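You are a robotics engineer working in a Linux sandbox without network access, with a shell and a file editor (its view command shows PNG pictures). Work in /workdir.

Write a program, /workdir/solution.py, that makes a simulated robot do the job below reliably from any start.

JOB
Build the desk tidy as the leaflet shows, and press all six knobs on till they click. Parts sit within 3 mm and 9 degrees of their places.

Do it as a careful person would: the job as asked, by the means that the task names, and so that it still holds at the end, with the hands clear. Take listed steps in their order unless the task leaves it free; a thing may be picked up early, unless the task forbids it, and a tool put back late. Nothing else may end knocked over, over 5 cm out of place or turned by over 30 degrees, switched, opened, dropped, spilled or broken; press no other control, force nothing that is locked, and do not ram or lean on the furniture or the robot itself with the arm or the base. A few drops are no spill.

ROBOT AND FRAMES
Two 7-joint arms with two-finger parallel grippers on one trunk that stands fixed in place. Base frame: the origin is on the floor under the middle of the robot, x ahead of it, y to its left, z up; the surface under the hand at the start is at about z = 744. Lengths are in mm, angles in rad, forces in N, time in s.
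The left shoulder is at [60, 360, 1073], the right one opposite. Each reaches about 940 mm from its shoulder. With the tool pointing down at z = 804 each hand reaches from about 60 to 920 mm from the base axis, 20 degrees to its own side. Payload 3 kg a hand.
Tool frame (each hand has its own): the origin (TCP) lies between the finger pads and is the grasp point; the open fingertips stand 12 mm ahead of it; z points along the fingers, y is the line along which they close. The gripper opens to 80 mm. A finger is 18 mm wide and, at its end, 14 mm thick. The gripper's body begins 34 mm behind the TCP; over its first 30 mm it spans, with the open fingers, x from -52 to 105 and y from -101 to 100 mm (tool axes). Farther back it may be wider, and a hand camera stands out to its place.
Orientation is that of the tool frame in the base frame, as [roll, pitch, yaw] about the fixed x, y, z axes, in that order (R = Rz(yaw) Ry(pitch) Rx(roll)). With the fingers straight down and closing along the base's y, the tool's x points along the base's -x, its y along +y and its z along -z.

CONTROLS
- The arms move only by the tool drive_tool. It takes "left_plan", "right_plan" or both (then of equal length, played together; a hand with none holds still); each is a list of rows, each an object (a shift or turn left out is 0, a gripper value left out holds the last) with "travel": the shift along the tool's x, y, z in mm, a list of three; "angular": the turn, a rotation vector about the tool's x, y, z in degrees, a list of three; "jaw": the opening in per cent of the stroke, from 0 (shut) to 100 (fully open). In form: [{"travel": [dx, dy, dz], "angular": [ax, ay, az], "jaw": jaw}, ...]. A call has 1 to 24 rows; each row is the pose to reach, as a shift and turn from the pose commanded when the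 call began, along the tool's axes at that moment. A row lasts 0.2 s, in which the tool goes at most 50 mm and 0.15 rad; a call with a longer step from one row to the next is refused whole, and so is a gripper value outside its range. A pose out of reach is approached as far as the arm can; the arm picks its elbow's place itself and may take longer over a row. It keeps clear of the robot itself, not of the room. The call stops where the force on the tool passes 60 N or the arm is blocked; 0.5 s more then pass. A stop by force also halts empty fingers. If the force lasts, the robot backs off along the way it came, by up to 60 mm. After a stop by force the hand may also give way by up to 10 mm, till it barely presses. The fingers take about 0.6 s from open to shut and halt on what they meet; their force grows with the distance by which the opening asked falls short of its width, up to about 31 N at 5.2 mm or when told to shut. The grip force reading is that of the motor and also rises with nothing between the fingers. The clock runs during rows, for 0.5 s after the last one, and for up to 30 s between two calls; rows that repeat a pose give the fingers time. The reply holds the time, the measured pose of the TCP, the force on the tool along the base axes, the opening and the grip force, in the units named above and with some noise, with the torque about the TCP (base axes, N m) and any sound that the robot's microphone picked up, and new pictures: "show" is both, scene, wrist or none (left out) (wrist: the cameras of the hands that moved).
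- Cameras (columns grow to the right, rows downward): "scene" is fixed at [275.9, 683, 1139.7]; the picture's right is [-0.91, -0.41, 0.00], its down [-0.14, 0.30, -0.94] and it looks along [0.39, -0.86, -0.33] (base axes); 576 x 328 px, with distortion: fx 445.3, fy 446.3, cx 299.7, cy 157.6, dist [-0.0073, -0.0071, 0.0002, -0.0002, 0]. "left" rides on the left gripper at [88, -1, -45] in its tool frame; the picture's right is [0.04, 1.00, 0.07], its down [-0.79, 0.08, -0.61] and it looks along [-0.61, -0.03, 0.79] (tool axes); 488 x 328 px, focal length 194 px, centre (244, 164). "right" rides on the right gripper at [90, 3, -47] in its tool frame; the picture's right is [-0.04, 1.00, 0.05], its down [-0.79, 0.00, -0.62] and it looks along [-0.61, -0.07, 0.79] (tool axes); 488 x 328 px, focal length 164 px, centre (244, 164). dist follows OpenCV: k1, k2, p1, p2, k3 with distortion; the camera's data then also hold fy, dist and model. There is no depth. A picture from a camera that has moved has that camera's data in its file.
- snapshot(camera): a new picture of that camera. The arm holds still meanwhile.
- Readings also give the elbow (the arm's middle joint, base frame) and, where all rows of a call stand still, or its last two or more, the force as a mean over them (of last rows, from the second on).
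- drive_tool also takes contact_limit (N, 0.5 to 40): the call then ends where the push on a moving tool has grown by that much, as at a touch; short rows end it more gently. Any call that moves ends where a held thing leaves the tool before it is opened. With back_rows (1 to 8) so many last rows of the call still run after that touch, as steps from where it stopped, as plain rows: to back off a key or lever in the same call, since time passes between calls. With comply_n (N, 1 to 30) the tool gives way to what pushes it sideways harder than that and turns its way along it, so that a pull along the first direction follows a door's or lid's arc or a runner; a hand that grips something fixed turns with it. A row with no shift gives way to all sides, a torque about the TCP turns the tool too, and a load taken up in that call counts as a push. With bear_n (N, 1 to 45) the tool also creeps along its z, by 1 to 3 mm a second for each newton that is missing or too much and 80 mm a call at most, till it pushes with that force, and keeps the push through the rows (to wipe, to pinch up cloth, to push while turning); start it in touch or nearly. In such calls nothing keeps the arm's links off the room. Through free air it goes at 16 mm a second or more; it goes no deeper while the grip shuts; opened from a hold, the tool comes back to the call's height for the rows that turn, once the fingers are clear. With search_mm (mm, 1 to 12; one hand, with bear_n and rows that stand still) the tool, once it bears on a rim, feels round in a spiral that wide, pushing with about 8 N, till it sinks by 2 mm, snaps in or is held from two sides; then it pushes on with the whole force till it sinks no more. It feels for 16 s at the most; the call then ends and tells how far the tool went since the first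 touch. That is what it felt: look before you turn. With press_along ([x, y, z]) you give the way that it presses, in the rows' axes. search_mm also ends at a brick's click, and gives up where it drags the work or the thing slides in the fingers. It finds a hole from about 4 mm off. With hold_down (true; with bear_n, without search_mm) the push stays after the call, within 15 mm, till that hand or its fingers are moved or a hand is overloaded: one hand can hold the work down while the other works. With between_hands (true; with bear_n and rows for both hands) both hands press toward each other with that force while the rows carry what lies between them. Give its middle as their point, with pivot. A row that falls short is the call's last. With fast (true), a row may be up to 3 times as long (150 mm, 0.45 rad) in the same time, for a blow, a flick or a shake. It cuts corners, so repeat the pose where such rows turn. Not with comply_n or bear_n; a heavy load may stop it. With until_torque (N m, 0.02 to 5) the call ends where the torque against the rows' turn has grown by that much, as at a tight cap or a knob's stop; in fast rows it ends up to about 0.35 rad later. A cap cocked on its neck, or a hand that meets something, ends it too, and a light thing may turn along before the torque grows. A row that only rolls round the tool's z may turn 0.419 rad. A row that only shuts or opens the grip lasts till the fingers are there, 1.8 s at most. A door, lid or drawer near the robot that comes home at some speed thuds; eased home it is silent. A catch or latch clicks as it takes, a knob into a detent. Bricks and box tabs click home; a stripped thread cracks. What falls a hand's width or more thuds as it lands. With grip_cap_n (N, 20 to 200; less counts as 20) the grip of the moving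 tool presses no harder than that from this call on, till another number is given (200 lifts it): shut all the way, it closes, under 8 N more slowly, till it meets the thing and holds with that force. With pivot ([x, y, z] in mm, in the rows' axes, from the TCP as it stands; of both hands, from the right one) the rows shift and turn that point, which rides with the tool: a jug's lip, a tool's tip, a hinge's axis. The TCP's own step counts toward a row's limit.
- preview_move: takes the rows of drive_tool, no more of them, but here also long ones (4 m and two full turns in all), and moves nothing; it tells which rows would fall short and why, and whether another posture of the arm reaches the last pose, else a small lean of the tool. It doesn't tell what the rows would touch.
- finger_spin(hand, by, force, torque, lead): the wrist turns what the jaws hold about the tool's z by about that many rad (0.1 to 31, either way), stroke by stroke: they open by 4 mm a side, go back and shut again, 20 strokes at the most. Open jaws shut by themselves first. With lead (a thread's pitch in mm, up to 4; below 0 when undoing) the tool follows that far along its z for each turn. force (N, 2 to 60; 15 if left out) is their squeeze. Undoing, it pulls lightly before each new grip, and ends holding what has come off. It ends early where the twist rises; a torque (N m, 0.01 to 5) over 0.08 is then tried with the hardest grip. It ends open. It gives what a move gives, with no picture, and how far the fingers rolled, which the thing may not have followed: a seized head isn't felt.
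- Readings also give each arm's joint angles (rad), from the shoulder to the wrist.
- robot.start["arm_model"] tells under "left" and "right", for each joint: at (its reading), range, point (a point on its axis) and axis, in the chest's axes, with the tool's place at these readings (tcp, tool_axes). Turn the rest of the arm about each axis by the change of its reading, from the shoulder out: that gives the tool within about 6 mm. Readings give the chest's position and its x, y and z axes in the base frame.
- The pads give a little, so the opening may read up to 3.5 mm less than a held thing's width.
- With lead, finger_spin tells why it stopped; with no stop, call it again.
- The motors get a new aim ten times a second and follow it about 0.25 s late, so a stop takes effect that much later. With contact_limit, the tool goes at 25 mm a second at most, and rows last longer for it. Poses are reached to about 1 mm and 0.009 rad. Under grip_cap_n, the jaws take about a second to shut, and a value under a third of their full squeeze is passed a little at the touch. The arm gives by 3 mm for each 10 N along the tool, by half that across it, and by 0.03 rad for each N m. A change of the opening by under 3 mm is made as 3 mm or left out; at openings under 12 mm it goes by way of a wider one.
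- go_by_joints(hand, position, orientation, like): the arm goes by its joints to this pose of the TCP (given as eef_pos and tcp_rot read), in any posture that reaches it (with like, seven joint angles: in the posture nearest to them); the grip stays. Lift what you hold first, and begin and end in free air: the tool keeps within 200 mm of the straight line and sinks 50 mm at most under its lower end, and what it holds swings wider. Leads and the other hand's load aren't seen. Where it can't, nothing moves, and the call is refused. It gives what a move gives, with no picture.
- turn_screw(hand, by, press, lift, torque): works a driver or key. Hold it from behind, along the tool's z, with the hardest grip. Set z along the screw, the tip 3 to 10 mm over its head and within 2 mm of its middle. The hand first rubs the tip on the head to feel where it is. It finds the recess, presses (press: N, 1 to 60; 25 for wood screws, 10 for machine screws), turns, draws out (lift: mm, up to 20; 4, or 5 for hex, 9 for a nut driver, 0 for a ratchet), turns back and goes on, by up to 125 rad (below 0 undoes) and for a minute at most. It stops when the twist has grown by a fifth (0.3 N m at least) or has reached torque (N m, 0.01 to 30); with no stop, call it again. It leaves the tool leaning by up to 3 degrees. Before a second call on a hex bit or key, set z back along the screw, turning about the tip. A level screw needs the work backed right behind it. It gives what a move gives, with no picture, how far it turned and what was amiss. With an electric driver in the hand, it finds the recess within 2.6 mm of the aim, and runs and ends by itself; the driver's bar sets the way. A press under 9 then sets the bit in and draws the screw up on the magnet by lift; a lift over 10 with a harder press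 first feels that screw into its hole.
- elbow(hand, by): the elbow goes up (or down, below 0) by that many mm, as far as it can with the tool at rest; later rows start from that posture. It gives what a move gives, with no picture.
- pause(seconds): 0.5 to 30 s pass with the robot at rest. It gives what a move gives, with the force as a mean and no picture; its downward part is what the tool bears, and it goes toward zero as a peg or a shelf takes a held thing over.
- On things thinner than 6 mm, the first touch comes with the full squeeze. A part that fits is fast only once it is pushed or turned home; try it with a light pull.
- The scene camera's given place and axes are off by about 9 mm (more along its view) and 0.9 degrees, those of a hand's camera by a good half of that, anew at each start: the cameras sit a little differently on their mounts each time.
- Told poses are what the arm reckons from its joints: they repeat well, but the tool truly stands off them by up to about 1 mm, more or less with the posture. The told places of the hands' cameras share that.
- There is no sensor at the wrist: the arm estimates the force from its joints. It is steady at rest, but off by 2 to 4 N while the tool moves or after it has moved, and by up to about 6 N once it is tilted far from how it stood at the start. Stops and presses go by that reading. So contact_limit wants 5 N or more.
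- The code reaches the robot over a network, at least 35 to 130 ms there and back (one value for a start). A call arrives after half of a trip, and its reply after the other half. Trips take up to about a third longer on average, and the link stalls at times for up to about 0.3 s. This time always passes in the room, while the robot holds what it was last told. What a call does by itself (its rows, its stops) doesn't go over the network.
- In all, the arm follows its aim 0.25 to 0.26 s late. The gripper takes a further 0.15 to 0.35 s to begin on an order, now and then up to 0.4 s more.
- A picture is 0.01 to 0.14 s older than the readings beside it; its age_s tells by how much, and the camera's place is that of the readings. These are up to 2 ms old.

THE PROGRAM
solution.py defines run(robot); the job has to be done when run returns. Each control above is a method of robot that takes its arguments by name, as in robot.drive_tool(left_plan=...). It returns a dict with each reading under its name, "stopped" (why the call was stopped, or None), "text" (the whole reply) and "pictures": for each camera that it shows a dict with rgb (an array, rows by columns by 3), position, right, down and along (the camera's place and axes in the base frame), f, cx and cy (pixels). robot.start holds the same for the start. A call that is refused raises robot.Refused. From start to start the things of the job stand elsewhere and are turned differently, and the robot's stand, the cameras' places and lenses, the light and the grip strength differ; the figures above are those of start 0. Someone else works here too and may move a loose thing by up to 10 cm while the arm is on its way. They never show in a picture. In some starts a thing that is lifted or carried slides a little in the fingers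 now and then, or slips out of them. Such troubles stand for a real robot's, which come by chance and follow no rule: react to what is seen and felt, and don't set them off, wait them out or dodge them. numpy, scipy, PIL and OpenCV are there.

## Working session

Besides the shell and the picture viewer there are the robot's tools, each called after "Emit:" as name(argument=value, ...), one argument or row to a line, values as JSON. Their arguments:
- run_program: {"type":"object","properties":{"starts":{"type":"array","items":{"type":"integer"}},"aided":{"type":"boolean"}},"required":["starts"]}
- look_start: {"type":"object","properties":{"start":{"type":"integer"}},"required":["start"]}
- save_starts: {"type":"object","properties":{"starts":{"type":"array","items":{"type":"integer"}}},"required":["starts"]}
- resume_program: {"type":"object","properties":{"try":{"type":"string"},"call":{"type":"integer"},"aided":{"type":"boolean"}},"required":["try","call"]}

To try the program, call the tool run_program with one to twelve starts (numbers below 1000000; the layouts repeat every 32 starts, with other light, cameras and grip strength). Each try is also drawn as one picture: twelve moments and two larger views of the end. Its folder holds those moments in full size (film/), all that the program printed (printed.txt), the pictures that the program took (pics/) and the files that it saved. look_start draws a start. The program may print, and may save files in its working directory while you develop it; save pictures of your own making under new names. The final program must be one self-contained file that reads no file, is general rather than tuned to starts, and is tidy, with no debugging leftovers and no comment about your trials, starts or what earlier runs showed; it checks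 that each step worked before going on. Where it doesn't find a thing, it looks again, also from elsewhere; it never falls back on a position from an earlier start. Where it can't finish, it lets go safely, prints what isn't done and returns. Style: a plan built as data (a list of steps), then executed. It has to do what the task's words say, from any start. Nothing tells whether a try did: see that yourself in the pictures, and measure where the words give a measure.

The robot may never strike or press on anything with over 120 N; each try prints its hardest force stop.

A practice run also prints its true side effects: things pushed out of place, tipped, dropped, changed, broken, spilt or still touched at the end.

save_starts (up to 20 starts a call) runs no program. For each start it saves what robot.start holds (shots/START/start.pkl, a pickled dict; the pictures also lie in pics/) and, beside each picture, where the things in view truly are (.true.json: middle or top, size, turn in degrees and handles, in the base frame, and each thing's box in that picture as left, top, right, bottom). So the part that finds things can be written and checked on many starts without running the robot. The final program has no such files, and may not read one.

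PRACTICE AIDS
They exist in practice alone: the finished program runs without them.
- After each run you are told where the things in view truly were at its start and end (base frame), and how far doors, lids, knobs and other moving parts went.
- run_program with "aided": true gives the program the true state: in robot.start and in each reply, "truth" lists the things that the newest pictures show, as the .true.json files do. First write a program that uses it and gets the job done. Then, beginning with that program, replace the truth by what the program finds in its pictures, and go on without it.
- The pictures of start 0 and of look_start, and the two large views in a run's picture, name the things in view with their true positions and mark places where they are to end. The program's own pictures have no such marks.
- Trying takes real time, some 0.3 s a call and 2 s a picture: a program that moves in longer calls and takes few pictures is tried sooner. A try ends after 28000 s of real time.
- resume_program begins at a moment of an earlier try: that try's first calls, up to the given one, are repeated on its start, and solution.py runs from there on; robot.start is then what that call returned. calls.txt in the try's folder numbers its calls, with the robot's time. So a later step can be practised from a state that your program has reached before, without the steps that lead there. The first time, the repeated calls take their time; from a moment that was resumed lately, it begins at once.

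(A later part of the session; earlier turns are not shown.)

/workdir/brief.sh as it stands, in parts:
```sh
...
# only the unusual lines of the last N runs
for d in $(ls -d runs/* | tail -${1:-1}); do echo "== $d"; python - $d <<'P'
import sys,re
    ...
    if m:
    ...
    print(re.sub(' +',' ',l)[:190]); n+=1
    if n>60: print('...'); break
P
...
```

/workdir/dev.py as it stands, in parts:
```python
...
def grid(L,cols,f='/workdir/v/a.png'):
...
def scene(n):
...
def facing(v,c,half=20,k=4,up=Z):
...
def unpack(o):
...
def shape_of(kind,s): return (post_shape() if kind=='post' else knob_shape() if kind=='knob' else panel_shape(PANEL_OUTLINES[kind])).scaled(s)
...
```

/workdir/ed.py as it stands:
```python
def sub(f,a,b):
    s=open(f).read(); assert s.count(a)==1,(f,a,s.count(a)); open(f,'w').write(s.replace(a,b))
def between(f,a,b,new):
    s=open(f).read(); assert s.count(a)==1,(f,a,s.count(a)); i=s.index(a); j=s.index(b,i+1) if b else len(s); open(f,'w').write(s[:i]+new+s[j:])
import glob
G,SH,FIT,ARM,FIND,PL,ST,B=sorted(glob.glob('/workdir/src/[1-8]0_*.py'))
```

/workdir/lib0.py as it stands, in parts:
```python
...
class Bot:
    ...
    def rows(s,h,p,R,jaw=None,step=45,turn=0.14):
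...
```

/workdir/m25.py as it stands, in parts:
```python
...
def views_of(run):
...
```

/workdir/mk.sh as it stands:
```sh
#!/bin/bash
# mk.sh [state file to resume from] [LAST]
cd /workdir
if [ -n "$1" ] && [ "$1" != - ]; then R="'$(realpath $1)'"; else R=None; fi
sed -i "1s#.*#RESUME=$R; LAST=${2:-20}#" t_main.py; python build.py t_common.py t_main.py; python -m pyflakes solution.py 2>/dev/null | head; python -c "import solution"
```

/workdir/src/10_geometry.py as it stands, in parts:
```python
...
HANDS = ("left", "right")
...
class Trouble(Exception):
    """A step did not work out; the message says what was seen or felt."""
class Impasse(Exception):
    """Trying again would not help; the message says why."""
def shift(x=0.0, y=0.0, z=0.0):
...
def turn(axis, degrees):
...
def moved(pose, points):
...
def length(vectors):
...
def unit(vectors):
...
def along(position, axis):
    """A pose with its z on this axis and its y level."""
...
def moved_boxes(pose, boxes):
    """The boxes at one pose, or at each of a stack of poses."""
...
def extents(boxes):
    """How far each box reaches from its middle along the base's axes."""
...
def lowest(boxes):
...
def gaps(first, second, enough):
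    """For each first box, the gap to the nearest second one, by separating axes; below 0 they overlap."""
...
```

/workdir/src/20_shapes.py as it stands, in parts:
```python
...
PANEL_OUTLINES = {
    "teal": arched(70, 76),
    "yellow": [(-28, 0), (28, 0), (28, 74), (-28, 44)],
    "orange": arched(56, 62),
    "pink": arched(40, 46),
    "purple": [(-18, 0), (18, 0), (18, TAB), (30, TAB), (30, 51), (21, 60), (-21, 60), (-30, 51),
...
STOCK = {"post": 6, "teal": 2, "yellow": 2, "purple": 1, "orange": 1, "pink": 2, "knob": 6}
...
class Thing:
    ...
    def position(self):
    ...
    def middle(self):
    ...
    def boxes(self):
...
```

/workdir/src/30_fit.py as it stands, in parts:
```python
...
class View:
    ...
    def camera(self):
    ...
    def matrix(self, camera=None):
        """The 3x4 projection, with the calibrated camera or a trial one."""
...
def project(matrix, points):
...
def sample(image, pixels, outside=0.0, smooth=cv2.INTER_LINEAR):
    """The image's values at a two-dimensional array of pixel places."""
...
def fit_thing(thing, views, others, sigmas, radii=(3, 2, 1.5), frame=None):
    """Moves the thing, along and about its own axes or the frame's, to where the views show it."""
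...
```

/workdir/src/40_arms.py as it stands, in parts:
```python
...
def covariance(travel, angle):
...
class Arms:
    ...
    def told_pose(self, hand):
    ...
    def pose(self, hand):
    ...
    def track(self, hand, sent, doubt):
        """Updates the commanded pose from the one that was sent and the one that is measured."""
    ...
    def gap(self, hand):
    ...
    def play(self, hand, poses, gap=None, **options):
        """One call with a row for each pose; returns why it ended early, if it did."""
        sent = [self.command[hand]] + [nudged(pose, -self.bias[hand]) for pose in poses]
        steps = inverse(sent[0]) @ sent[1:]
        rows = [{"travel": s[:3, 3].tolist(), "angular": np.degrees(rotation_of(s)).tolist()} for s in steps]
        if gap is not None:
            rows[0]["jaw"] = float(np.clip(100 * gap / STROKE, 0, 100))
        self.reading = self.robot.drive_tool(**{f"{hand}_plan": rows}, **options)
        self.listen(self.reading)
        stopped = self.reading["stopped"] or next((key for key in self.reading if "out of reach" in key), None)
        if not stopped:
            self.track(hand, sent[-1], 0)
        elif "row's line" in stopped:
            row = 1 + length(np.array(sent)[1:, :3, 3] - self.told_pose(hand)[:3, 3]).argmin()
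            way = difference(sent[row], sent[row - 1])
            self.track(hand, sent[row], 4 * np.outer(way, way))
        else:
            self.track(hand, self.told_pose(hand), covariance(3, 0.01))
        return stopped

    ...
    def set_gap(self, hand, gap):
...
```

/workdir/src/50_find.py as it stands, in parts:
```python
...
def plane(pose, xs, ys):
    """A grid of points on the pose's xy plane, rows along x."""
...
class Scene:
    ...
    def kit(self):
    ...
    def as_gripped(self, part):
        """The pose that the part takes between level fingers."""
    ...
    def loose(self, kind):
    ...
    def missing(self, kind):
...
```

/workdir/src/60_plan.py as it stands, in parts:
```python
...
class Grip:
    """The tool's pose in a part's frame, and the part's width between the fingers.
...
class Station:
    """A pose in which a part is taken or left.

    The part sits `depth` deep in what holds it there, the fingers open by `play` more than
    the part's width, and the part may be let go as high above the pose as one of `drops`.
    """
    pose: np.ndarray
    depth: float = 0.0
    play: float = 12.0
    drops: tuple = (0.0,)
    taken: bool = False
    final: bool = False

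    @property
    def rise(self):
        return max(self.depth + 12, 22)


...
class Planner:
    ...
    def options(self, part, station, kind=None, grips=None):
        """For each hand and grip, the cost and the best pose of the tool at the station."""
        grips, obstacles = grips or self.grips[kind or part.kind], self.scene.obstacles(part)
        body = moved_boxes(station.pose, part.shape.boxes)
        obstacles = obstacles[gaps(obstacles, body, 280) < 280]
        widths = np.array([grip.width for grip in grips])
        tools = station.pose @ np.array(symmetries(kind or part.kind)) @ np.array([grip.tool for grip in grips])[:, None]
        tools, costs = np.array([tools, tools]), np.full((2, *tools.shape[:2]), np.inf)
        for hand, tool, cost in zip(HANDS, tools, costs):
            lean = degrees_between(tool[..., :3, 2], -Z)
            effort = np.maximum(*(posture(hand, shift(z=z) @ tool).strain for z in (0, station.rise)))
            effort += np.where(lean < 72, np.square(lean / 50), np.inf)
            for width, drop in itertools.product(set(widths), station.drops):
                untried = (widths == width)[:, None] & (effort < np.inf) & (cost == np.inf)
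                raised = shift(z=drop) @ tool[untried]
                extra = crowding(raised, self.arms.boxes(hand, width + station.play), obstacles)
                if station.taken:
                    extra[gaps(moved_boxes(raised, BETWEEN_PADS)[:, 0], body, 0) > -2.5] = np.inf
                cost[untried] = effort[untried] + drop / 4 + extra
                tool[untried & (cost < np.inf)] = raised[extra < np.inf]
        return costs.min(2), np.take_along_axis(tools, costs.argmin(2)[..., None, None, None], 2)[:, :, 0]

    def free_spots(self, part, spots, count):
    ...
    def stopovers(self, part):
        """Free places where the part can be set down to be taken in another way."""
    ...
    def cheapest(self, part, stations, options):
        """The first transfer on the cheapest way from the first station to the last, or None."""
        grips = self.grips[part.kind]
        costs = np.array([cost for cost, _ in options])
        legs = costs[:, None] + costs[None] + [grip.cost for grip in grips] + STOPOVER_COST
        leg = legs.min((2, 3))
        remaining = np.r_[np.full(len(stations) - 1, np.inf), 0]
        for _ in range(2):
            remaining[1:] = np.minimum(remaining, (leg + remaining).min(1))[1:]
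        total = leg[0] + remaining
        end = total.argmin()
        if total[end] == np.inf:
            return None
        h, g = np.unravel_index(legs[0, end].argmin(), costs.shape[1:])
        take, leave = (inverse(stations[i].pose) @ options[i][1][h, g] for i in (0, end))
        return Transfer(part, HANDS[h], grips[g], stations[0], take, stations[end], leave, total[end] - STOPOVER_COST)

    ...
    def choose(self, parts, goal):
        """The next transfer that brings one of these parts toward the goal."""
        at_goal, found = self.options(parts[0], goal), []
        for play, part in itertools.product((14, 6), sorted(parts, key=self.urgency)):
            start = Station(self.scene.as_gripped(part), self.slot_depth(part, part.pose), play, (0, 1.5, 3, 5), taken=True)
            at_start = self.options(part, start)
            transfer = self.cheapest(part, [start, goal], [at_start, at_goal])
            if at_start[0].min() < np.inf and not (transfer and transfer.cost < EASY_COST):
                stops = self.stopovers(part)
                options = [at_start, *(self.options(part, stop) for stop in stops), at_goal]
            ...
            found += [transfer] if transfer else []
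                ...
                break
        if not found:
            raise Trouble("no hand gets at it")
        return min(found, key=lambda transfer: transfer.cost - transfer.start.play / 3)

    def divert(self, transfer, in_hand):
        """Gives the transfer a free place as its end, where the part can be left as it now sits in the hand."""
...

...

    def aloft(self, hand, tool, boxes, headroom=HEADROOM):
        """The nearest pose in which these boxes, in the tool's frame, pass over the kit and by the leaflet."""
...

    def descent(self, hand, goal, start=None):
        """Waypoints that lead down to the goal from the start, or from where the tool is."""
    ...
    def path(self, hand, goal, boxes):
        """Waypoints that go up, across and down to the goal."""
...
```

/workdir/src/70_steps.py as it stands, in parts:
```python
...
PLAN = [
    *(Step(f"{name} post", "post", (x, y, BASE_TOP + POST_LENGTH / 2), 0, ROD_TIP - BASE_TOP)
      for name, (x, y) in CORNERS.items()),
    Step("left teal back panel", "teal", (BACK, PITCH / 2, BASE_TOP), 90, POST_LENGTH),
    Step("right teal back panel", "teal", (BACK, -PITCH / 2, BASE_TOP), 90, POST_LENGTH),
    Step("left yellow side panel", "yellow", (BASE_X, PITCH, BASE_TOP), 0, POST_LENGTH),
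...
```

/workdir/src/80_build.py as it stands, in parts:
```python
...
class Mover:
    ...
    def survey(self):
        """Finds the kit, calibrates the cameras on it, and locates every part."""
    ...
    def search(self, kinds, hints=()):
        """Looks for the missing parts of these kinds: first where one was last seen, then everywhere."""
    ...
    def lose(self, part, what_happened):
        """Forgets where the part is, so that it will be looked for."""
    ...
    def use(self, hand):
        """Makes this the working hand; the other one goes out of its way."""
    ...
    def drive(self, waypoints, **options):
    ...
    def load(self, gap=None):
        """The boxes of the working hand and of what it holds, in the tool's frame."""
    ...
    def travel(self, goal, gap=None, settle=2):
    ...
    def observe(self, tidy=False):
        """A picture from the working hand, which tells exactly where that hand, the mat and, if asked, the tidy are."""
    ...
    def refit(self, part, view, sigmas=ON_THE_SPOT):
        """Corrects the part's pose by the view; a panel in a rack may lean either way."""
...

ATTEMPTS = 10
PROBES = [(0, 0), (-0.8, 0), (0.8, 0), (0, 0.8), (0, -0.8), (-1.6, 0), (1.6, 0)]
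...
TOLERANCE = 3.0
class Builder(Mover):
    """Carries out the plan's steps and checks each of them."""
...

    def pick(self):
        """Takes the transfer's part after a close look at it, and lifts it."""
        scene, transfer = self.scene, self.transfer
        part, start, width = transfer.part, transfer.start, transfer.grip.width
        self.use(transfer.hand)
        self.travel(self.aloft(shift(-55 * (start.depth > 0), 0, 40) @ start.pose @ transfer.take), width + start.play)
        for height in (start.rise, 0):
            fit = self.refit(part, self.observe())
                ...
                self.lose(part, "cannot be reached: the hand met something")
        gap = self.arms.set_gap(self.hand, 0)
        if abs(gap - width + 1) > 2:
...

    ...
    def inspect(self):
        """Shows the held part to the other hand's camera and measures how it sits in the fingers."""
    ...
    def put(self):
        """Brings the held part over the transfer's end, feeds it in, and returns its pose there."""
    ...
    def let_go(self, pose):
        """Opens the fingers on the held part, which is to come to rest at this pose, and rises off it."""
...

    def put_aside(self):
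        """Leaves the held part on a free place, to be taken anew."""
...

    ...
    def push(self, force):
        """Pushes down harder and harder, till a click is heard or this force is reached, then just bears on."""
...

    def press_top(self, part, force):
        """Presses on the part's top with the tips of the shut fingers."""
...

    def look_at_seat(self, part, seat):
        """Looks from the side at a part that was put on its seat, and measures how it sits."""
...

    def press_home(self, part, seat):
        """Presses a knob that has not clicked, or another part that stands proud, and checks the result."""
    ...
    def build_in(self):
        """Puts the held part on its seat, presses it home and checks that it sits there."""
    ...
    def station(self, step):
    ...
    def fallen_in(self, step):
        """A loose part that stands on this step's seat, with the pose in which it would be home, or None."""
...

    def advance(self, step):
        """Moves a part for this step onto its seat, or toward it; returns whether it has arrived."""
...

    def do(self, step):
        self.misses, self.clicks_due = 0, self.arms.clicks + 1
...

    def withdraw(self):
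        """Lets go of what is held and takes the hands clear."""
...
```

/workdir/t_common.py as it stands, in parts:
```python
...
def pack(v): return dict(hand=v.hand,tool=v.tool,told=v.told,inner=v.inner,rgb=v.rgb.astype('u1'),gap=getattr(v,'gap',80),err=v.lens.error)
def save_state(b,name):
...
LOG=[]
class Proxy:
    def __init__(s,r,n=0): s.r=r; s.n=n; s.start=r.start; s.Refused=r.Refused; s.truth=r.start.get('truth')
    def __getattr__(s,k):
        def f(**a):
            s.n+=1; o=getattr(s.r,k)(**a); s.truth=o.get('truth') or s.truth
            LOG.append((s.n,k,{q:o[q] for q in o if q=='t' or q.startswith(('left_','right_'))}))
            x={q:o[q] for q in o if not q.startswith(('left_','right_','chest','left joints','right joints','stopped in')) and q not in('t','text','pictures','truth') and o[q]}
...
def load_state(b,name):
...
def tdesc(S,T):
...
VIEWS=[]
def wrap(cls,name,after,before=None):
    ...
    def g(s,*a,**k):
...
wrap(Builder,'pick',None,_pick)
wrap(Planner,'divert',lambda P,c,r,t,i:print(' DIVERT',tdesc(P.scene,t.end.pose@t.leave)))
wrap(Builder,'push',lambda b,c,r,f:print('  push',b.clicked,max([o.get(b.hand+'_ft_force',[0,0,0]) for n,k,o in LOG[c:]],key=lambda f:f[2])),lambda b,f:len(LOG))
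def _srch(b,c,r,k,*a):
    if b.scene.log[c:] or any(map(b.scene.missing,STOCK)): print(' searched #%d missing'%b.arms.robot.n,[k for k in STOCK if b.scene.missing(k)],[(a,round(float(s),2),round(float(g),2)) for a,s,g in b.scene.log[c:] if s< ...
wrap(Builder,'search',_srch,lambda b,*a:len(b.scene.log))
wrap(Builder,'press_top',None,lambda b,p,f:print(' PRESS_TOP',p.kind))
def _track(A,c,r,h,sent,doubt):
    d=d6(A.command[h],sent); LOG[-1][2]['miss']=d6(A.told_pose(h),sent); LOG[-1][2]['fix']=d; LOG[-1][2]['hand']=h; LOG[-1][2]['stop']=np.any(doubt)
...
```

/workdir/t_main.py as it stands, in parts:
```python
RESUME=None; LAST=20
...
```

```bash
cd /workdir && python - <<'E'
from ed import *
sub(PL,'''        """For each hand and grip, the cost and the best pose of the tool at the station."""''','''        """For each hand, grip and symmetry of the part: the cost and the tool's pose at the station."""''')
sub(PL,'''        return costs.min(2), np.take_along_axis(tools, costs.argmin(2)[..., None, None, None], 2)[:, :, 0]
''','''        return costs, tools
''')
sub(PL,'''        costs = np.array([cost for cost, _ in options])
        legs''','''        costs = np.array([cost.min(2) for cost, _ in options])
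        legs''')
sub(PL,'''        take, leave = (inverse(stations[i].pose) @ options[i][1][h, g] for i in (0, end))
''','''        take, leave = (inverse(stations[i].pose) @ options[i][1][h, g, options[i][0][h, g].argmin()] for i in (0, end))
''')
sub(PL,'''        """The next transfer that brings one of these parts toward the goal."""''','''        """The next transfer that brings one of these parts toward the goal, or None."""''')
sub(PL,'''        if not found:
            raise Trouble("no hand gets at it")
        return min(found, key=lambda transfer: transfer.cost - transfer.start.play / 3)
''','''        return min(found, key=lambda transfer: transfer.cost - transfer.start.play / 3, default=None)
''')
between(PL,'    def divert(self','    def aloft(','''    def reroute(self, transfer, in_hand, stations):
        """Ends the transfer at the best of these stations, as the part now sits in the hand; False if none will do."""
        grip, h = Grip(inverse(in_hand), transfer.grip.width, 0), HANDS.index(transfer.hand)
        options = [self.options(transfer.part, station, grips=[grip]) for station in stations]
        costs = np.array([cost[h, 0] for cost, _ in options])
        if costs.min(initial=np.inf) == np.inf:
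            return False
        best, same = np.unravel_index(costs.argmin(), costs.shape)
        transfer.grip, transfer.end = grip, stations[best]
        transfer.leave = inverse(transfer.end.pose) @ options[best][1][h, 0, same]
        return True

    def touch(self, part, point, way=np.zeros(3)):
        """The cost, the hand and the pose with which the shut fingers' tips rest on this point and go this way."""
        options = [self.options(part, Station(shift(*point + share * way), play=0), "touch") for share in (0, 0.5, 1)]
        costs = np.max([cost for cost, _ in options], 0) + [[grip.cost] for grip in self.grips["touch"]]
        best = np.unravel_index(costs.argmin(), costs.shape)
        return costs[best], HANDS[best[0]], options[0][1][best]

    def hindrance(self, part, way):
        """How hemmed in and far off the part would be after this shift, and how hard it would scrape along."""
        obstacles = self.scene.obstacles(part)
        obstacles = obstacles[(obstacles[:, 0] + extents(obstacles))[:, 2] > lowest(part.boxes) + 4]
        room = np.array([gaps(obstacles, moved_boxes(shift(*share * way), part.boxes), 50) for share in (0, 0.3, 0.6, 1)])
        scraping = (room[0].clip(None, 0) - room).max()
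        x, y, _ = part.middle + way
        return 10 * scraping + np.square(50 - room[-1].clip(0)).sum() / 200 + np.hypot(x - 520, y / 2)

    def rake(self, part):
        """The hand, its pose on the part and the shift with which it draws the part into the open, or None."""
        points = [one[0] + share * one[4].max() * one[1 + one[4].argmax()] + min(one[4] / (abs(one[1:4, 2]) + 1e-6)) * Z
                  for one in part.boxes for share in (0, -0.6, 0.6)]
        ways = [moved(turn(Z, heading), (far, 0, 0)) for heading in range(0, 360, 20) for far in (20, 45)]
        for way in sorted(ways, key=partial(self.hindrance, part)):
            cost, hand, tool = min((self.touch(part, point, way) for point in points),
                                   key=lambda touch: touch[0] + length(touch[2][:2, 3] - part.middle[:2]) / 10)
            if cost < np.inf:
                return hand, tool, way
        return None

''')
sub(ARM,'''        if not stopped:
            self.track(hand, sent[-1], 0)
''','''        if "bear_n" in options:
            self.track(hand, self.told_pose(hand), covariance(10, 0.01))
        elif not stopped:
            self.track(hand, sent[-1], 0)
''')
between(B,'    def press_top(self','    def look_at_seat','''    def touch(self, hand, tool):
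        """Sets the tips of the shut fingers down, at about this pose."""
        self.use(hand)
        self.travel(self.aloft(shift(z=15) @ tool), gap=0)
        self.observe()
        self.drive(self.planner.descent(hand, shift(z=-6) @ tool), step=4, settle=0, contact_limit=8)

    def press_top(self, part, force):
        top = np.r_[part.position[:2], (part.boxes[:, 0] + extents(part.boxes))[:3, 2].min()]
        cost, hand, tool = self.planner.touch(part, top)
        if cost == np.inf:
            raise Trouble("no hand gets at its top")
        self.touch(hand, tool)
        self.push(force)
        self.rise(25)

    def draw_out(self, parts):
        """Draws one of these parts, which no hand can grip where it lies, along under the fingertips."""
        for part in parts:
            stroke = self.planner.rake(part)
            if stroke:
                hand, tool, way = stroke
                self.touch(hand, tool)
                self.drive([shift(*way) @ self.aim], step=4, bear_n=6, press_along=(-Z @ tool[:3, :3]).tolist())
                self.rise(25, settle=2)
                part.pose = shift(*way) @ part.pose
                self.lose(part, "had to be drawn into the open")
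        raise Impasse("no hand gets at a part for it")

''')
between(B,'    def put_aside(self','    @property\n    def clicked','''    def replan(self):
        """Measures a part that is still held after a trouble; it goes on to its place, or aside to be taken anew."""
        transfer, planner = self.transfer, self.planner
        self.rise(15, step=6)
        self.inspect()
        onward = [transfer.end] if self.misses % 2 or not self.misses else []
        back = [Station(transfer.start.pose, transfer.start.depth, 6, (0, 3, 6, 12))]
        if not any(planner.reroute(transfer, self.in_hand, stations)
                   for stations in (onward, planner.stopovers(self.held), back)):
            raise Trouble("there is no place to leave it")

''')
between(B,'    def advance(self','    def do(self','''    def fetch(self, step):
        """Picks up a part for this step."""
        parts = self.scene.loose(step.kind)
        if not parts:
            raise Impasse("no part for it is to be seen")
        self.transfer = self.planner.choose(parts, self.station(step))
        if not self.transfer:
            self.draw_out(parts)
        self.pick()

    def advance(self, step):
        """Moves a part for this step onto its seat, or toward it; returns whether it has arrived."""
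        if self.last_seen is not None or not self.scene.loose(step.kind):
            self.search([step.kind], [self.station(step).pose])
            if self.fallen_in(step):
                self.press_home(*self.fallen_in(step))
                return True
        if self.held:
            self.replan()
        else:
            self.fetch(step)
        if self.transfer.end.final:
            self.build_in()
        else:
            self.let_go(self.put())
        return self.transfer.end.final

''')
sub(B,'ATTEMPTS = 10','ATTEMPTS = 24')
between(B,'        for height in (start.rise, 0):','        gap = self.arms.set_gap(self.hand, 0)','''        if self.drive(self.planner.path(self.hand, shift(z=start.rise) @ self.grasp_pose(), self.load()), settle=2):
            self.lose(part, "cannot be reached: the hand met something")
        tool = self.grasp_pose()
        self.drive([shift(z=-transfer.grip.grope) @ tool], step=2 if transfer.grip.grope else 5, contact_limit=8)
        if self.arms.pose(self.hand)[2, 3] - tool[2, 3] > TOLERANCE:
            self.lose(part, "cannot be reached: the fingers met something")
''')
sub(B,'''    def pick(self):''','''    def grasp_pose(self):
        """The tool's pose for taking the transfer's part, after a look at that."""
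        part, start = self.transfer.part, self.transfer.start
        fit = self.refit(part, self.observe())
        if fit.count > 12 and fit.agreement < 0.55:
            self.lose(part, "is not where it was")
        start.pose = self.scene.as_gripped(part)
        return start.pose @ self.transfer.take

    def pick(self):''')
sub(B,'''        scene, transfer = self.scene, self.transfer
        part, start, width''','''        transfer = self.transfer
        part, start, width''')
sub('t_common.py',"wrap(Planner,'divert',lambda P,c,r,t,i:print(' DIVERT',tdesc(P.scene,t.end.pose@t.leave)))",
"""wrap(Planner,'reroute',lambda P,c,r,t,i,s:r and print(' REROUTE',tdesc(P.scene,t.end.pose@t.leave),t.end.final))
wrap(Planner,'rake',lambda P,c,r,p:print(' RAKE',pdesc(P.scene,p),r and (r[0],tdesc(P.scene,r[1]),(r[2]@P.scene.kit[:3,:3]).round())))
def pdesc(S,p): return '%s@%s z%s y%s'%(p.kind,(moved(inverse(S.kit),p.middle)/S.scale).round().astype(int).tolist(),(p.pose[:3,2]@S.kit[:3,:3]).round(1).tolist(),round(abs(p.pose[2,1]),2))
DROP=dict(p=0,rng=np.random.default_rng(0),left=0)
def _trav(b,*a,**k):
    if b.held and DROP['left']>0 and DROP['rng'].random()<DROP['p']: b.arms.robot.drop=b.arms.gap(b.hand)+10; DROP['left']-=1
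wrap(Builder,'travel',None,_trav)
def _fetch(b,st):
    if getattr(b,'searched',0): b.searched=0; save_state(b,'state_%d_%d.pkl'%(PLAN.index(st),b.arms.robot.n))
wrap(Builder,'fetch',None,_fetch)""")
sub('t_common.py',"""            s.n+=1; o=getattr(s.r,k)(**a); s.truth=o.get('truth') or s.truth
""","""            if k=='drive_tool' and s.drop:
                (key,rows),=a.items(); n=int(min(len(rows),DROP['rng'].choice([4,5,5,7,9,12,15,20]))); rows=rows[:n]; rows[max(0,n-2)]['jaw']=min(100,s.drop/.8); s.drop=0
                s.r.drive_tool(**{key:rows}); o=s.r.drive_tool(**{key:[{'jaw':0}]}); s.n+=2; o['stopped']='TEST row %d: the held thing left the tool'%n
            else: s.n+=1; o=getattr(s.r,k)(**a)
            s.truth=o.get('truth') or s.truth
""")
sub('t_common.py',"s.r=r; s.n=n;","s.r=r; s.n=n; s.drop=0;")
between('t_common.py','def _srch','wrap(Builder,\'press_top\'','''def _srch(b,c,r,k,*a):
    b.searched=1; new=[p for p in b.scene.parts if p not in c[1]]
    if b.scene.log[c[0]:] or any(map(b.scene.missing,STOCK)): print(' searched #%d-%d missing'%(c[2],b.arms.robot.n),[k for k in STOCK if b.scene.missing(k)],[pdesc(b.scene,p) for p in new],[(round(float(s),2),round(float(g),2)) for a,s,g in b.scene.log[c[0]:] if s<1 or g>.5][-5:])
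wrap(Builder,'search',_srch,lambda b,*a:(len(b.scene.log),list(b.scene.parts),b.arms.robot.n))
''')
open('t_main.py','w').write('''RESUME=None; LAST=20; P_DROP=0
def run(robot):
    r=Proxy(robot); b=Builder(r); first=0; DROP['p']=P_DROP; DROP['rng']=np.random.default_rng(int(time.time())); ok=True
    try:
        if RESUME: load_state(b,RESUME); first,r.n=map(int,RESUME[:-4].split('_')[-2:])
        else:
            V=b.survey(); print('scale',b.scene.scale,'kit',b.scene.kit[:3,3],{k:b.scene.missing(k) for k in STOCK if b.scene.missing(k)})
            pickle.dump(([pack(v) for v in V],r.truth),open('sv.pkl','wb'))
        for i,st in list(enumerate(PLAN))[first:LAST]:
            save_state(b,'state_%d_%d.pkl'%(i,r.n)); print('STEP',i,st.name,'call',r.n); DROP['left']=1
            try: b.do(st)
            except Impasse as e:
                print('IMPASSE',e); ok=False
                if not P_DROP or b.held: break
        save_state(b,'state_%d_%d.pkl'%(LAST,r.n)); b.withdraw(); print('ALL DONE' if ok else 'FAILED')
    except (Trouble,Impasse) as e: print('TROUBLE',e)
    finally: pickle.dump(VIEWS,open('views.pkl','wb')); pickle.dump(LOG,open('log.pkl','wb'))
    print(' '*2500)
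''')
sub('mk.sh','LAST=${2:-20}#','LAST=${2:-20}; P_DROP=${3:-0}#')
E
grep -n "def touch" -A8 src_bak2/60_plan.py | head -5
./mk.sh runs/019_start130/state_6_247.pkl 14 1
```

```text
228:    def touch(self, part):
229-        """The hand and the pose in which the shut fingers' tips rest on the part's top."""
230-        top = shift(*part.position[:2], (part.boxes[:, 0] + extents(part.boxes))[1:3, 2].min())
231-        costs, tools = self.options(part, Station(top, play=0), "touch")
232-        costs = costs + [grip.cost for grip in self.grips["touch"]]
```

Emit:
resume_program(
  try="019_start130",
  call=247,
  aided=true,
)

```text
start 130: the program ran to its end; ended at 2575 s after 942 calls; force stops 0; side effects: tidy panel was dropped, not set down; picture: runs/021_start130/film.png
truly, at the start (base frame, mm): grooved post middle [698.0, 498.0, 776.0], turned 53.0 degrees; grooved post middle [501.0, 371.0, 776.0], turned 50.0 degrees; grooved post middle [815.0, 372.0, 776.0], turned 147.0 degrees; grooved post middle [573.0, -170.0, 786.0], turned -156.0 degrees; grooved post middle [709.0, -195.0, 776.0], turned -162.0 degrees; grooved post middle [858.0, 185.0, 749.0], turned 106.0 degrees; teal tidy panel middle [632.0, 312.0, 788.0], turned -85.0 degrees; teal tidy panel middle [719.0, -46.0, 788.0], turned -85.0 degrees; yellow tidy panel middle [689.0, 317.0, 787.0], turned 95.0 degrees; yellow tidy panel middle [776.0, -42.0, 787.0], turned 95.0 degrees; orange tidy panel middle [575.0, 308.0, 781.0], turned 95.0 degrees; purple divider middle [747.0, 322.0, 780.0], turned 95.0 degrees; pink tidy panel middle [662.0, -51.0, 773.0], turned 95.0 degrees; pink tidy panel middle [604.0, -56.0, 773.0], turned -85.0 degrees; raspberry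 knob middle [509.0, 203.0, 746.0], turned 30.0 degrees; raspberry knob middle [573.0, -44.0, 756.0], turned 56.0 degrees
truly, at the end (base frame, mm): grooved post middle [690.0, 134.0, 798.0], turned 4.0 degrees; grooved post middle [695.0, 67.0, 798.0], turned -85.0 degrees; grooved post middle [757.0, 140.0, 798.0], turned 95.0 degrees; grooved post middle [684.0, 202.0, 798.0], turned -175.0 degrees; grooved post middle [762.0, 73.0, 798.0], turned 95.0 degrees; grooved post middle [751.0, 207.0, 798.0], turned -176.0 degrees; teal tidy panel middle [753.0, 174.0, 796.0], turned -85.0 degrees; teal tidy panel middle [759.0, 105.0, 796.0], turned -85.0 degrees; yellow tidy panel middle [581.0, 196.0, 750.0], turned -21.0 degrees; yellow tidy panel middle [718.0, 204.0, 795.0], turned 5.0 degrees; orange tidy panel middle [724.0, 137.0, 790.0], turned 5.0 degrees; purple divider middle [748.0, 311.0, 782.0], turned 95.0 degrees; pink tidy panel middle [692.0, 101.0, 782.0], turned 95.0 degrees; raspberry knob middle [509.0, 203.0, 746.0], turned 30.0 degrees; raspberry knob middle [573.0, -44.0, 756.0], turned 56.0 degrees; raspberry knob middle [614.0, 482.0, 746.0], turned 0.0 degrees
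```

```bash
cd /workdir && sed -i 's/if n>60:/if n>int(sys.argv[2]):/; s/python - $d <</python - $d ${2:-60} <</' brief.sh && ./brief.sh 1 90
```

```text
== runs/021_start130
STEP 6 left teal back panel call 247 | pick left 1.6 [-30, 189, 72] lean0 hd-90 -> [85, 35, 81] lean0 hd-89  t=432
 #259 {'stopped': 'TEST row 4: the held thing left the tool'}
left teal back panel: the teal part slipped out of the fingers
 searched #259-271 missing [] ['teal@[-28, 189, 40] z[-0.0, 0.0, 1.0] y0.0'] [(1.0, 0.77)]
STEP 7 right teal back panel call 291 | pick left 2.0 [30, -190, 72] lean0 hd-90 -> [84, -35, 81] lean0 hd-90  t=509
 #301 {'stopped': 'TEST row 13: the held thing left the tool'}
right teal back panel: the teal part slipped out of the fingers
 searched #301-313 missing [] ['teal@[116, -136, 1] z[-0.0, -1.0, 0.0] y0.99'] [(0.2, 0.42), (0.18, 0.59), (0.18, 0.44), (0.16, 0.0), (0.14, 0.71)]
 RAKE teal@[116, -136, 1] z[-0.0, -1.0, 0.0] y0.99 None
IMPASSE no hand gets at a part for it
STEP 8 left yellow side panel call 313 | pick left 3.1 [30, 190, 62] lean0 hd-90 -> [49, 70, 71] lean0 hd179  t=549
 #323 {'stopped': 'TEST row 15: the held thing left the tool'}
left yellow side panel: the yellow part slipped out of the fingers
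 searched #323-335 missing [] ['yellow@[45, 129, 16] z[-0.5, -0.9, -0.0] y1.0'] [(0.65, 0.92)]
 pick right 10.3 [90, -190, 52] lean10 hd90 -> [30, -190, 52] lean10 hd90 STOPOVER t=613
 #346 hold 0.98/41 [-1.67 0.17 -0.33 -0.05 -0.82 0.18]
 SLID yellow true-believed in tool axes [ 2.36 -0.19 0.06] tilt 1 0 after fit [ 2.33 0.06 -0.06]
 | pick left 3.8 [30, -190, 62] lean0 hd-90 -> [49, 70, 71] lean0 hd179  t=652
 #369 hold 0.80/66 [-1.58 0.13 -0.33 -0.05 -0.85 0.08]
STEP 9 right yellow side panel call 380
 RAKE yellow@[45, 129, 16] z[-0.5, -0.9, -0.0] y1.0 ('left', '[39, 134, 31] lean0 hd-64', array([-41., 19., -0.]))
right yellow side panel: the yellow part had to be drawn into the open
 searched #387-399 missing [] ['yellow@[3, 148, 17] z[-0.4, -0.9, -0.1] y0.98'] [(0.55, 0.92)]
 RAKE yellow@[3, 148, 17] z[-0.4, -0.9, -0.1] y0.98 ('left', '[-3, 152, 32] lean0 hd-34', array([-43., -12., -0.]))
right yellow side panel: the yellow part had to be drawn into the open
 searched #406-418 missing [] ['yellow@[-42, 134, 13] z[-0.4, -0.9, -0.2] y0.97'] [(1.0, 0.51), (1.0, 0.61), (0.49, 0.9)]
 RAKE yellow@[-42, 134, 13] z[-0.4, -0.9, -0.2] y0.97 ('left', '[-36, 129, 26] lean0 hd-4', array([-26., -37., -0.]))
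right yellow side panel: the yellow part had to be drawn into the open
 searched #425-438 missing [] ['yellow@[-55, 113, 2] z[-0.4, -0.9, 0.0] y1.0'] [(0.56, 0.9)]
 RAKE yellow@[-55, 113, 2] z[-0.4, -0.9, 0.0] y1.0 ('left', '[-60, 117, 16] lean0 hd-49', array([-26., -37., -0.]))
right yellow side panel: the yellow part had to be drawn into the open
 searched #445-457 missing [] ['yellow@[-81, 75, 2] z[-0.4, -0.9, 0.0] y1.0'] [(0.44, 0.91)]
 RAKE yellow@[-81, 75, 2] z[-0.4, -0.9, 0.0] y1.0 ('left', '[-76, 70, 16] lean0 hd-19', array([-11., -16., -0.]))
right yellow side panel: the yellow part had to be drawn into the open
 searched #464-477 missing [] ['yellow@[-91, 57, 2] z[-0.4, -0.9, 0.0] y1.0'] [(0.38, 0.92)]
 RAKE yellow@[-91, 57, 2] z[-0.4, -0.9, 0.0] y1.0 ('right', '[-96, 62, 16] lean0 hd25', array([ 5., 19., 0.]))
right yellow side panel: the yellow part had to be drawn into the open
 searched #486-501 missing [] ['yellow@[-86, 75, 2] z[-0.4, -0.9, 0.0] y1.0'] [(1.0, 0.52), (1.0, 0.77), (0.46, 0.92)]
 RAKE yellow@[-86, 75, 2] z[-0.4, -0.9, 0.0] y1.0 ('right', '[-91, 80, 16] lean0 hd25', array([ -5., -19., -0.]))
right yellow side panel: the yellow part had to be drawn into the open
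 searched #512-527 missing [] ['yellow@[-91, 57, 2] z[-0.4, -0.9, 0.0] y1.0'] [(0.47, 0.0), (0.44, 0.93)]
 RAKE yellow@[-91, 57, 2] z[-0.4, -0.9, 0.0] y1.0 ('right', '[-96, 62, 16] lean0 hd25', array([ 5., 19., 0.]))
right yellow side panel: the yellow part had to be drawn into the open
 searched #538-553 missing [] ['yellow@[-84, 77, 2] z[-0.4, -0.9, 0.0] y1.0'] [(1.0, 0.54), (0.45, 0.9)]
 RAKE yellow@[-84, 77, 2] z[-0.4, -0.9, 0.0] y1.0 ('right', '[-90, 82, 16] lean0 hd-154', array([ -5., -19., -0.]))
right yellow side panel: the yellow part had to be drawn into the open
 searched #564-579 missing [] ['yellow@[-89, 60, 2] z[-0.4, -0.9, 0.0] y1.0'] [(0.48, 0.89)]
 RAKE yellow@[-89, 60, 2] z[-0.4, -0.9, 0.0] y1.0 ('right', '[-84, 55, 16] lean0 hd25', array([ 2., -20., -0.]))
right yellow side panel: the yellow part had to be drawn into the open
 searched #590-605 missing [] ['yellow@[-87, 40, 2] z[-0.4, -0.9, 0.0] y1.0'] [(0.52, 0.9)]
 RAKE yellow@[-87, 40, 2] z[-0.4, -0.9, 0.0] y1.0 ('right', '[-92, 45, 16] lean0 hd25', array([-9., 18., -0.]))
right yellow side panel: the yellow part had to be drawn into the open
 searched #615-630 missing [] ['yellow@[-96, 58, 2] z[-0.4, -0.9, 0.0] y1.0'] [(0.46, 0.9)]
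 RAKE yellow@[-96, 58, 2] z[-0.4, -0.9, 0.0] y1.0 ('right', '[-101, 63, 16] lean0 hd25', array([ 9., -18., 0.]))
right yellow side panel: the yellow part had to be drawn into the open
 searched #641-656 missing [] ['yellow@[-87, 41, 2] z[-0.4, -0.9, 0.0] y1.0'] [(0.48, 0.92)]
 RAKE yellow@[-87, 41, 2] z[-0.4, -0.9, 0.0] y1.0 ('right', '[-92, 46, 16] lean0 hd25', array([-9., 18., -0.]))
right yellow side panel: the yellow part had to be drawn into the open
 searched #666-681 missing [] ['yellow@[-95, 59, 2] z[-0.4, -0.9, 0.0] y1.0'] [(0.44, 0.93)]
 RAKE yellow@[-95, 59, 2] z[-0.4, -0.9, 0.0] y1.0 ('right', '[-89, 55, 16] lean0 hd25', array([ 9., -18., 0.]))
right yellow side panel: the yellow part had to be drawn into the open
 searched #692-707 missing [] ['yellow@[-85, 42, 2] z[-0.4, -0.9, 0.0] y1.0'] [(0.5, 0.93)]
 RAKE yellow@[-85, 42, 2] z[-0.4, -0.9, 0.0] y1.0 ('right', '[-79, 38, 16] lean0 hd25', array([-9., 18., -0.]))
right yellow side panel: the yellow part had to be drawn into the open
 searched #717-732 missing [] ['yellow@[-93, 60, 2] z[-0.4, -0.9, 0.0] y1.0'] [(1.0, 0.56), (0.45, 0.93)]
 RAKE yellow@[-93, 60, 2] z[-0.4, -0.9, 0.0] y1.0 ('right', '[-98, 64, 16] lean0 hd25', array([ 5., 19., 0.]))
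right yellow side panel: the yellow part had to be drawn into the open
 searched #743-758 missing [] ['yellow@[-87, 76, 2] z[-0.4, -0.9, 0.0] y1.0'] [(1.0, 0.8), (0.4, 0.94)]
 RAKE yellow@[-87, 76, 2] z[-0.4, -0.9, 0.0] y1.0 ('right', '[-93, 81, 16] lean0 hd25', array([ -5., -19., -0.]))
right yellow side panel: the yellow part had to be drawn into the open
 searched #770-785 missing [] ['yellow@[-92, 58, 2] z[-0.4, -0.9, 0.0] y1.0'] [(0.43, 0.89)]
 RAKE yellow@[-92, 58, 2] z[-0.4, -0.9, 0.0] y1.0 ('right', '[-98, 63, 16] lean0 hd25', array([ 5., 19., 0.]))
right yellow side panel: the yellow part had to be drawn into the open
 searched #796-811 missing [] ['yellow@[-85, 78, 2] z[-0.4, -0.9, 0.0] y1.0'] [(1.0, 0.52), (0.44, 0.92)]
 RAKE yellow@[-85, 78, 2] z[-0.4, -0.9, 0.0] y1.0 ('right', '[-91, 83, 16] lean0 hd25', array([ -5., -19., -0.]))
right yellow side panel: the yellow part had to be drawn into the open
 searched #822-837 missing [] ['yellow@[-89, 60, 2] z[-0.4, -0.9, 0.0] y1.0'] [(0.47, 0.91)]
 RAKE yellow@[-89, 60, 2] z[-0.4, -0.9, 0.0] y1.0 ('left', '[-84, 55, 16] lean0 hd-19', array([ 5., 19., 0.]))
right yellow side panel: the yellow part had to be drawn into the open
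 searched #846-859 missing [] ['yellow@[-84, 77, 2] z[-0.4, -0.9, 0.0] y1.0'] [(1.0, 0.56), (0.39, 0.89)]
 RAKE yellow@[-84, 77, 2] z[-0.4, -0.9, 0.0] y1.0 ('right', '[-90, 82, 16] lean0 hd-154', array([ -5., -19., -0.]))
right yellow side panel: the yellow part had to be drawn into the open
 searched #868-883 missing [] ['yellow@[-89, 59, 2] z[-0.4, -0.9, 0.0] y1.0'] [(0.43, 0.92)]
 RAKE yellow@[-89, 59, 2] z[-0.4, -0.9, 0.0] y1.0 ('left', '[-84, 54, 16] lean0 hd-19', array([ 5., 19., 0.]))
right yellow side panel: the yellow part had to be drawn into the open
 searched #892-905 missing [] ['yellow@[-84, 78, 2] z[-0.4, -0.9, -0.0] y1.0'] [(0.37, 0.91)]
 RAKE yellow@[-84, 78, 2] z[-0.4, -0.9, -0.0] y1.0 ('left', '[-79, 73, 16] lean0 hd-19', array([ -5., -19., -0.]))
right yellow side panel: the yellow part had to be drawn into the open
 searched #912-925 missing [] ['yellow@[-89, 59, 2] z[-0.4, -0.9, 0.0] y1.0'] [(0.38, 0.93)]
 RAKE yellow@[-89, 59, 2] z[-0.4, -0.9, 0.0] y1.0 ('right', '[-94, 63, 16] lean0 hd25', array([-2., 20., 0.]))
right yellow side panel: the yellow part had to be drawn into the open
IMPASSE it failed too often
STEP 10 purple divider call 934
 searched #934-934 missing ['yellow'] [] []
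 | pick left 3.5 [90, 190, 63] lean0 hd-90 -> [49, -35, 63] lean0 hd-90  t=1997
 #946 {'stopped': 'TEST row 7: the held thing left the tool'}
purple divider: the purple part slipped out of the fingers
 searched #946-1025 missing ['purple'] ['yellow@[-91, 79, 2] z[-0.4, -0.9, 0.0] y1.0'] [(0.2, 0.38), (0.19, 0.29), (1.0, 0.54), (1.0, 0.54), (0.24, 0.4)]
...
```

```bash
cd /workdir && ./brief.sh 1 200 | sed -n '93,130p' | cut -c1-170; ls runs/019_start128 | head -20; python m29.py 021_start130 yellow 346 369 371
```

```text
IMPASSE it failed too often
STEP 10 purple divider call 934
 searched #934-934 missing ['yellow'] [] []
 | pick left 3.5 [90, 190, 63] lean0 hd-90 -> [49, -35, 63] lean0 hd-90  t=1997
 #946 {'stopped': 'TEST row 7: the held thing left the tool'}
purple divider: the purple part slipped out of the fingers
 searched #946-1025 missing ['purple'] ['yellow@[-91, 79, 2] z[-0.4, -0.9, 0.0] y1.0'] [(0.2, 0.38), (0.19, 0.29), (1.0, 0.54), (1.0, 0.54), (0.24, 0.4)]
IMPASSE no part for it is to be seen
STEP 11 orange middle panel call 1025 | pick left 2.1 [-90, 190, 58] lean0 hd-90 -> [49, 0, 67] lean0 hd179  t=2194
 #1036 {'stopped': 'TEST row 5: the held thing left the tool'}
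orange middle panel: the orange part slipped out of the fingers
 searched #1036-1050 missing [] ['purple@[23, -174, 43] z[0.0, -0.1, 1.0] y0.01', 'orange@[-88, 186, 33] z[-0.0, -0.0, 1.0] y0.0'] [(0.16, 0.54), (1.0, 0.63), (1.0, 0.61)
STEP 12 left pink front panel call 1071 | pick left 4.8 [-90, -190, 49] lean0 hd-90 -> [14, 35, 63] lean0 hd-90  t=2303
 #1081 {'stopped': 'TEST row 5: the held thing left the tool'}
left pink front panel: the pink part slipped out of the fingers
 searched #1081-1095 missing ['purple'] ['pink@[-90, -186, 32] z[-0.0, -0.3, 1.0] y0.01'] [(0.22, 0.64), (0.22, 0.47), (0.22, 0.36), (0.22, 0.63), (1.0, 0.9)]
STEP 13 right pink front panel call 1116 | pick right 5.6 [-30, -190, 49] lean0 hd90 -> [15, -35, 63] lean0 hd89  t=2402
 #1127 {'stopped': 'TEST row 5: the held thing left the tool'}
right pink front panel: the pink part slipped out of the fingers
 searched #1127-1139 missing ['purple'] ['pink@[-28, -196, 25] z[-0.1, -0.3, -1.0] y0.1'] [(1.0, 0.56), (1.0, 0.55), (0.25, 0.58), (0.21, 0.51), (0.18, 0.74)]
 RAKE pink@[-28, -196, 25] z[-0.1, -0.3, -1.0] y0.1 ('left', '[-30, -193, 42] lean0 hd-169', array([-32., 32., -0.]))
right pink front panel: the pink part had to be drawn into the open
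 searched #1149-1164 missing ['purple'] ['pink@[-30, -187, 25] z[-0.0, -0.0, 1.0] y0.0'] [(1.0, 0.59), (1.0, 0.56), (0.18, 0.67), (0.13, 0.48), (1.0, 0.9)]
 | pick right 5.6 [-30, -187, 49] lean0 hd90 -> [15, -35, 63] lean0 hd89  t=2518
FAILED
calls.txt
film
film.png
log.pkl
pics
printed.txt
solution.py
state_0_68.pkl
state_1_89.pkl
state_2_135.pkl
state_3_157.pkl
state_4_199.pkl
state_5_292.pkl
state_6_462.pkl
state_7_483.pkl
state_8_503.pkl
state_9_525.pkl
sv.pkl
views.pkl
346 right [720.02 -45.91 893.13] [([720.0, -47.0, 893.0], 95.0, 0)] [719.99 -45.68 904.49]
369 left [716.37 203.03 892.89] [([717.0, 203.0, 893.0], 5.0, 0)] [716.71 203.08 913.89]
```

View /workdir/v/a.png

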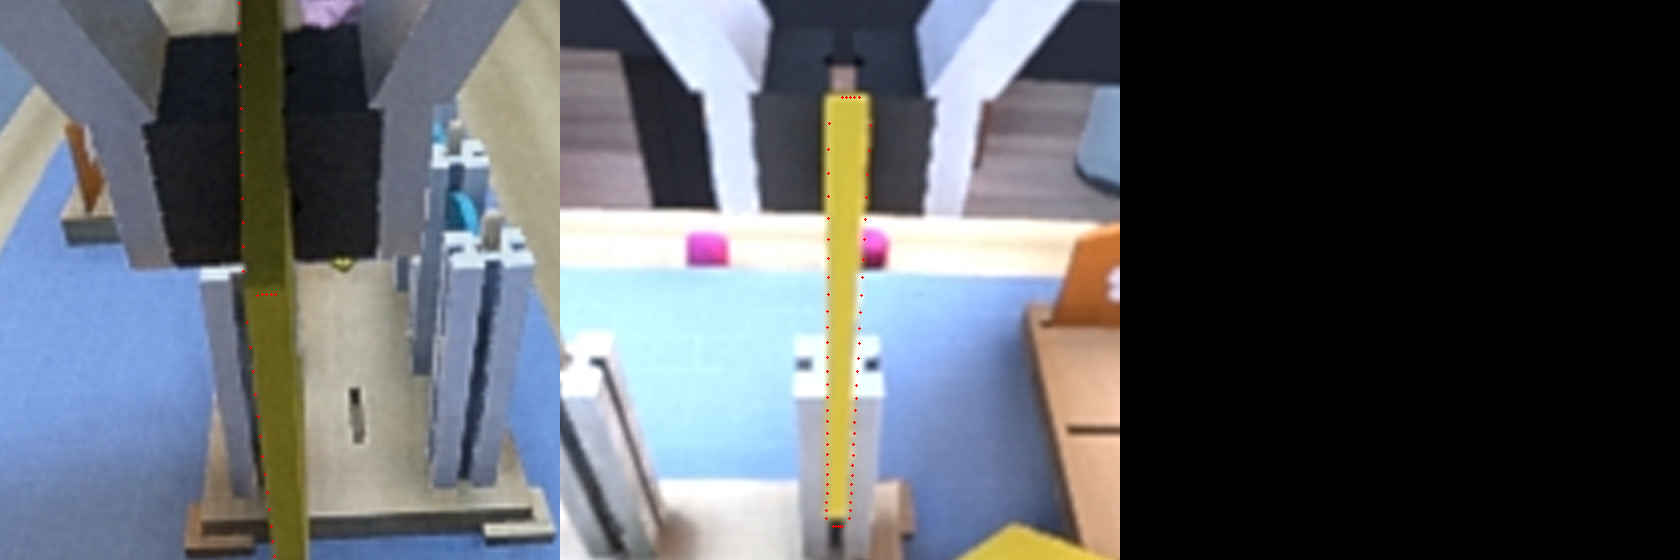

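```bash
cd /workdir && cat > m30.py <<'E'
from m25 import *
O=[];F=[]
for run in ['019_start130','020_start141']:
    seen=set()
    for n,p,parts,T,f in views_of('runs/'+run):
        H=[(k,q) for k,q,b,h in parts if h and k in PANEL_OUTLINES]
        if not H: continue
        k,q=H[0]; v=unpack(p); s=pickle.load(open(f,'rb'))['scale']
        eye=moved(inverse(q),v.camera[:3,3]); own=abs(eye[1])<30
        if (k,own,v.hand,np.sign(eye[0])) in seen: continue
        seen.add((k,own,v.hand,np.sign(eye[0])))
        c=moved(q,(np.sign(eye[0])*s*(18 if k=='purple' else 28),0,0))
        im=facing(v,c,10,10); cv2.circle(im,(100,100),2,(0,0,255),-1); (O if own else F).append(im)
grid(O+F,8)
E
python m30.py
```

```text
(no output)
```

View /workdir/v/a.png

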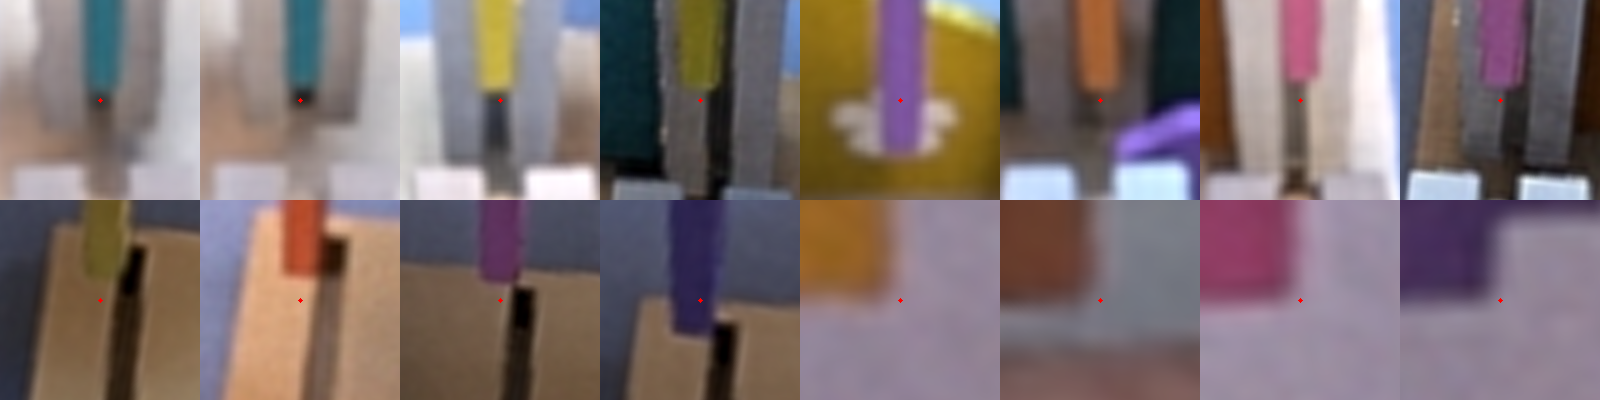

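```bash
cd /workdir && cat > m31.py <<'E'
from m25 import *
R={}
for run in ['020_start141','019_start141','021_start130']:
    for n,p,parts,T,f in views_of('runs/'+run):
        H=[(k,q) for k,q,b,h in parts if k in PANEL_OUTLINES and (h or abs(q[2,1])>.99)]
        for k,q in H:
            v=unpack(p); s=pickle.load(open(f,'rb'))['scale']
            eye=moved(inverse(q),v.camera[:3,3])
            if abs(unit(eye-(0,0,20))[1])<.75 or length(eye)>230: continue
            t=Thing(k,shape_of(k,s),q); ft=fit_thing(t,[v],[],(1,.3,1,.003,.02,.003))
            if ft.agreement<.75 or ft.count<70: continue
            P=plane(t.pose@shift(y=np.sign(eye[1])*2*s)@turn(X,90),s*np.arange(-36,36,.2),s*np.arange(80,-6,-.2)).transpose(1,0,2)
            R.setdefault((k,run),[]).append(sample(v.rgb,project(v.matrix(),P)[0],smooth=cv2.INTER_CUBIC))
O=[]
for (k,run),L in R.items():
    im=np.mean(L,0); O.append(im.clip(0,255).astype('u1')[...,::-1]); g=length(np.gradient(cv2.GaussianBlur(im,(0,0),2),axis=1)); xs=np.arange(-36,36,.2); out=[]
    for z in (1.5,3,5,7,9,12,15,20,30,38):
        r=g[int((80-z)*5)]; out.append((xs[250+r[250:345].argmax()]-xs[15+r[15:110].argmax()])/2)
    print(k,run,len(L),np.round(out,1))
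grid(O,len(O))
E
python m31.py
```

```text
yellow 021_start130 10 [27.4 27.9 27.9 27.9 27.9 28.1 28.  28.  28.  28. ]
```

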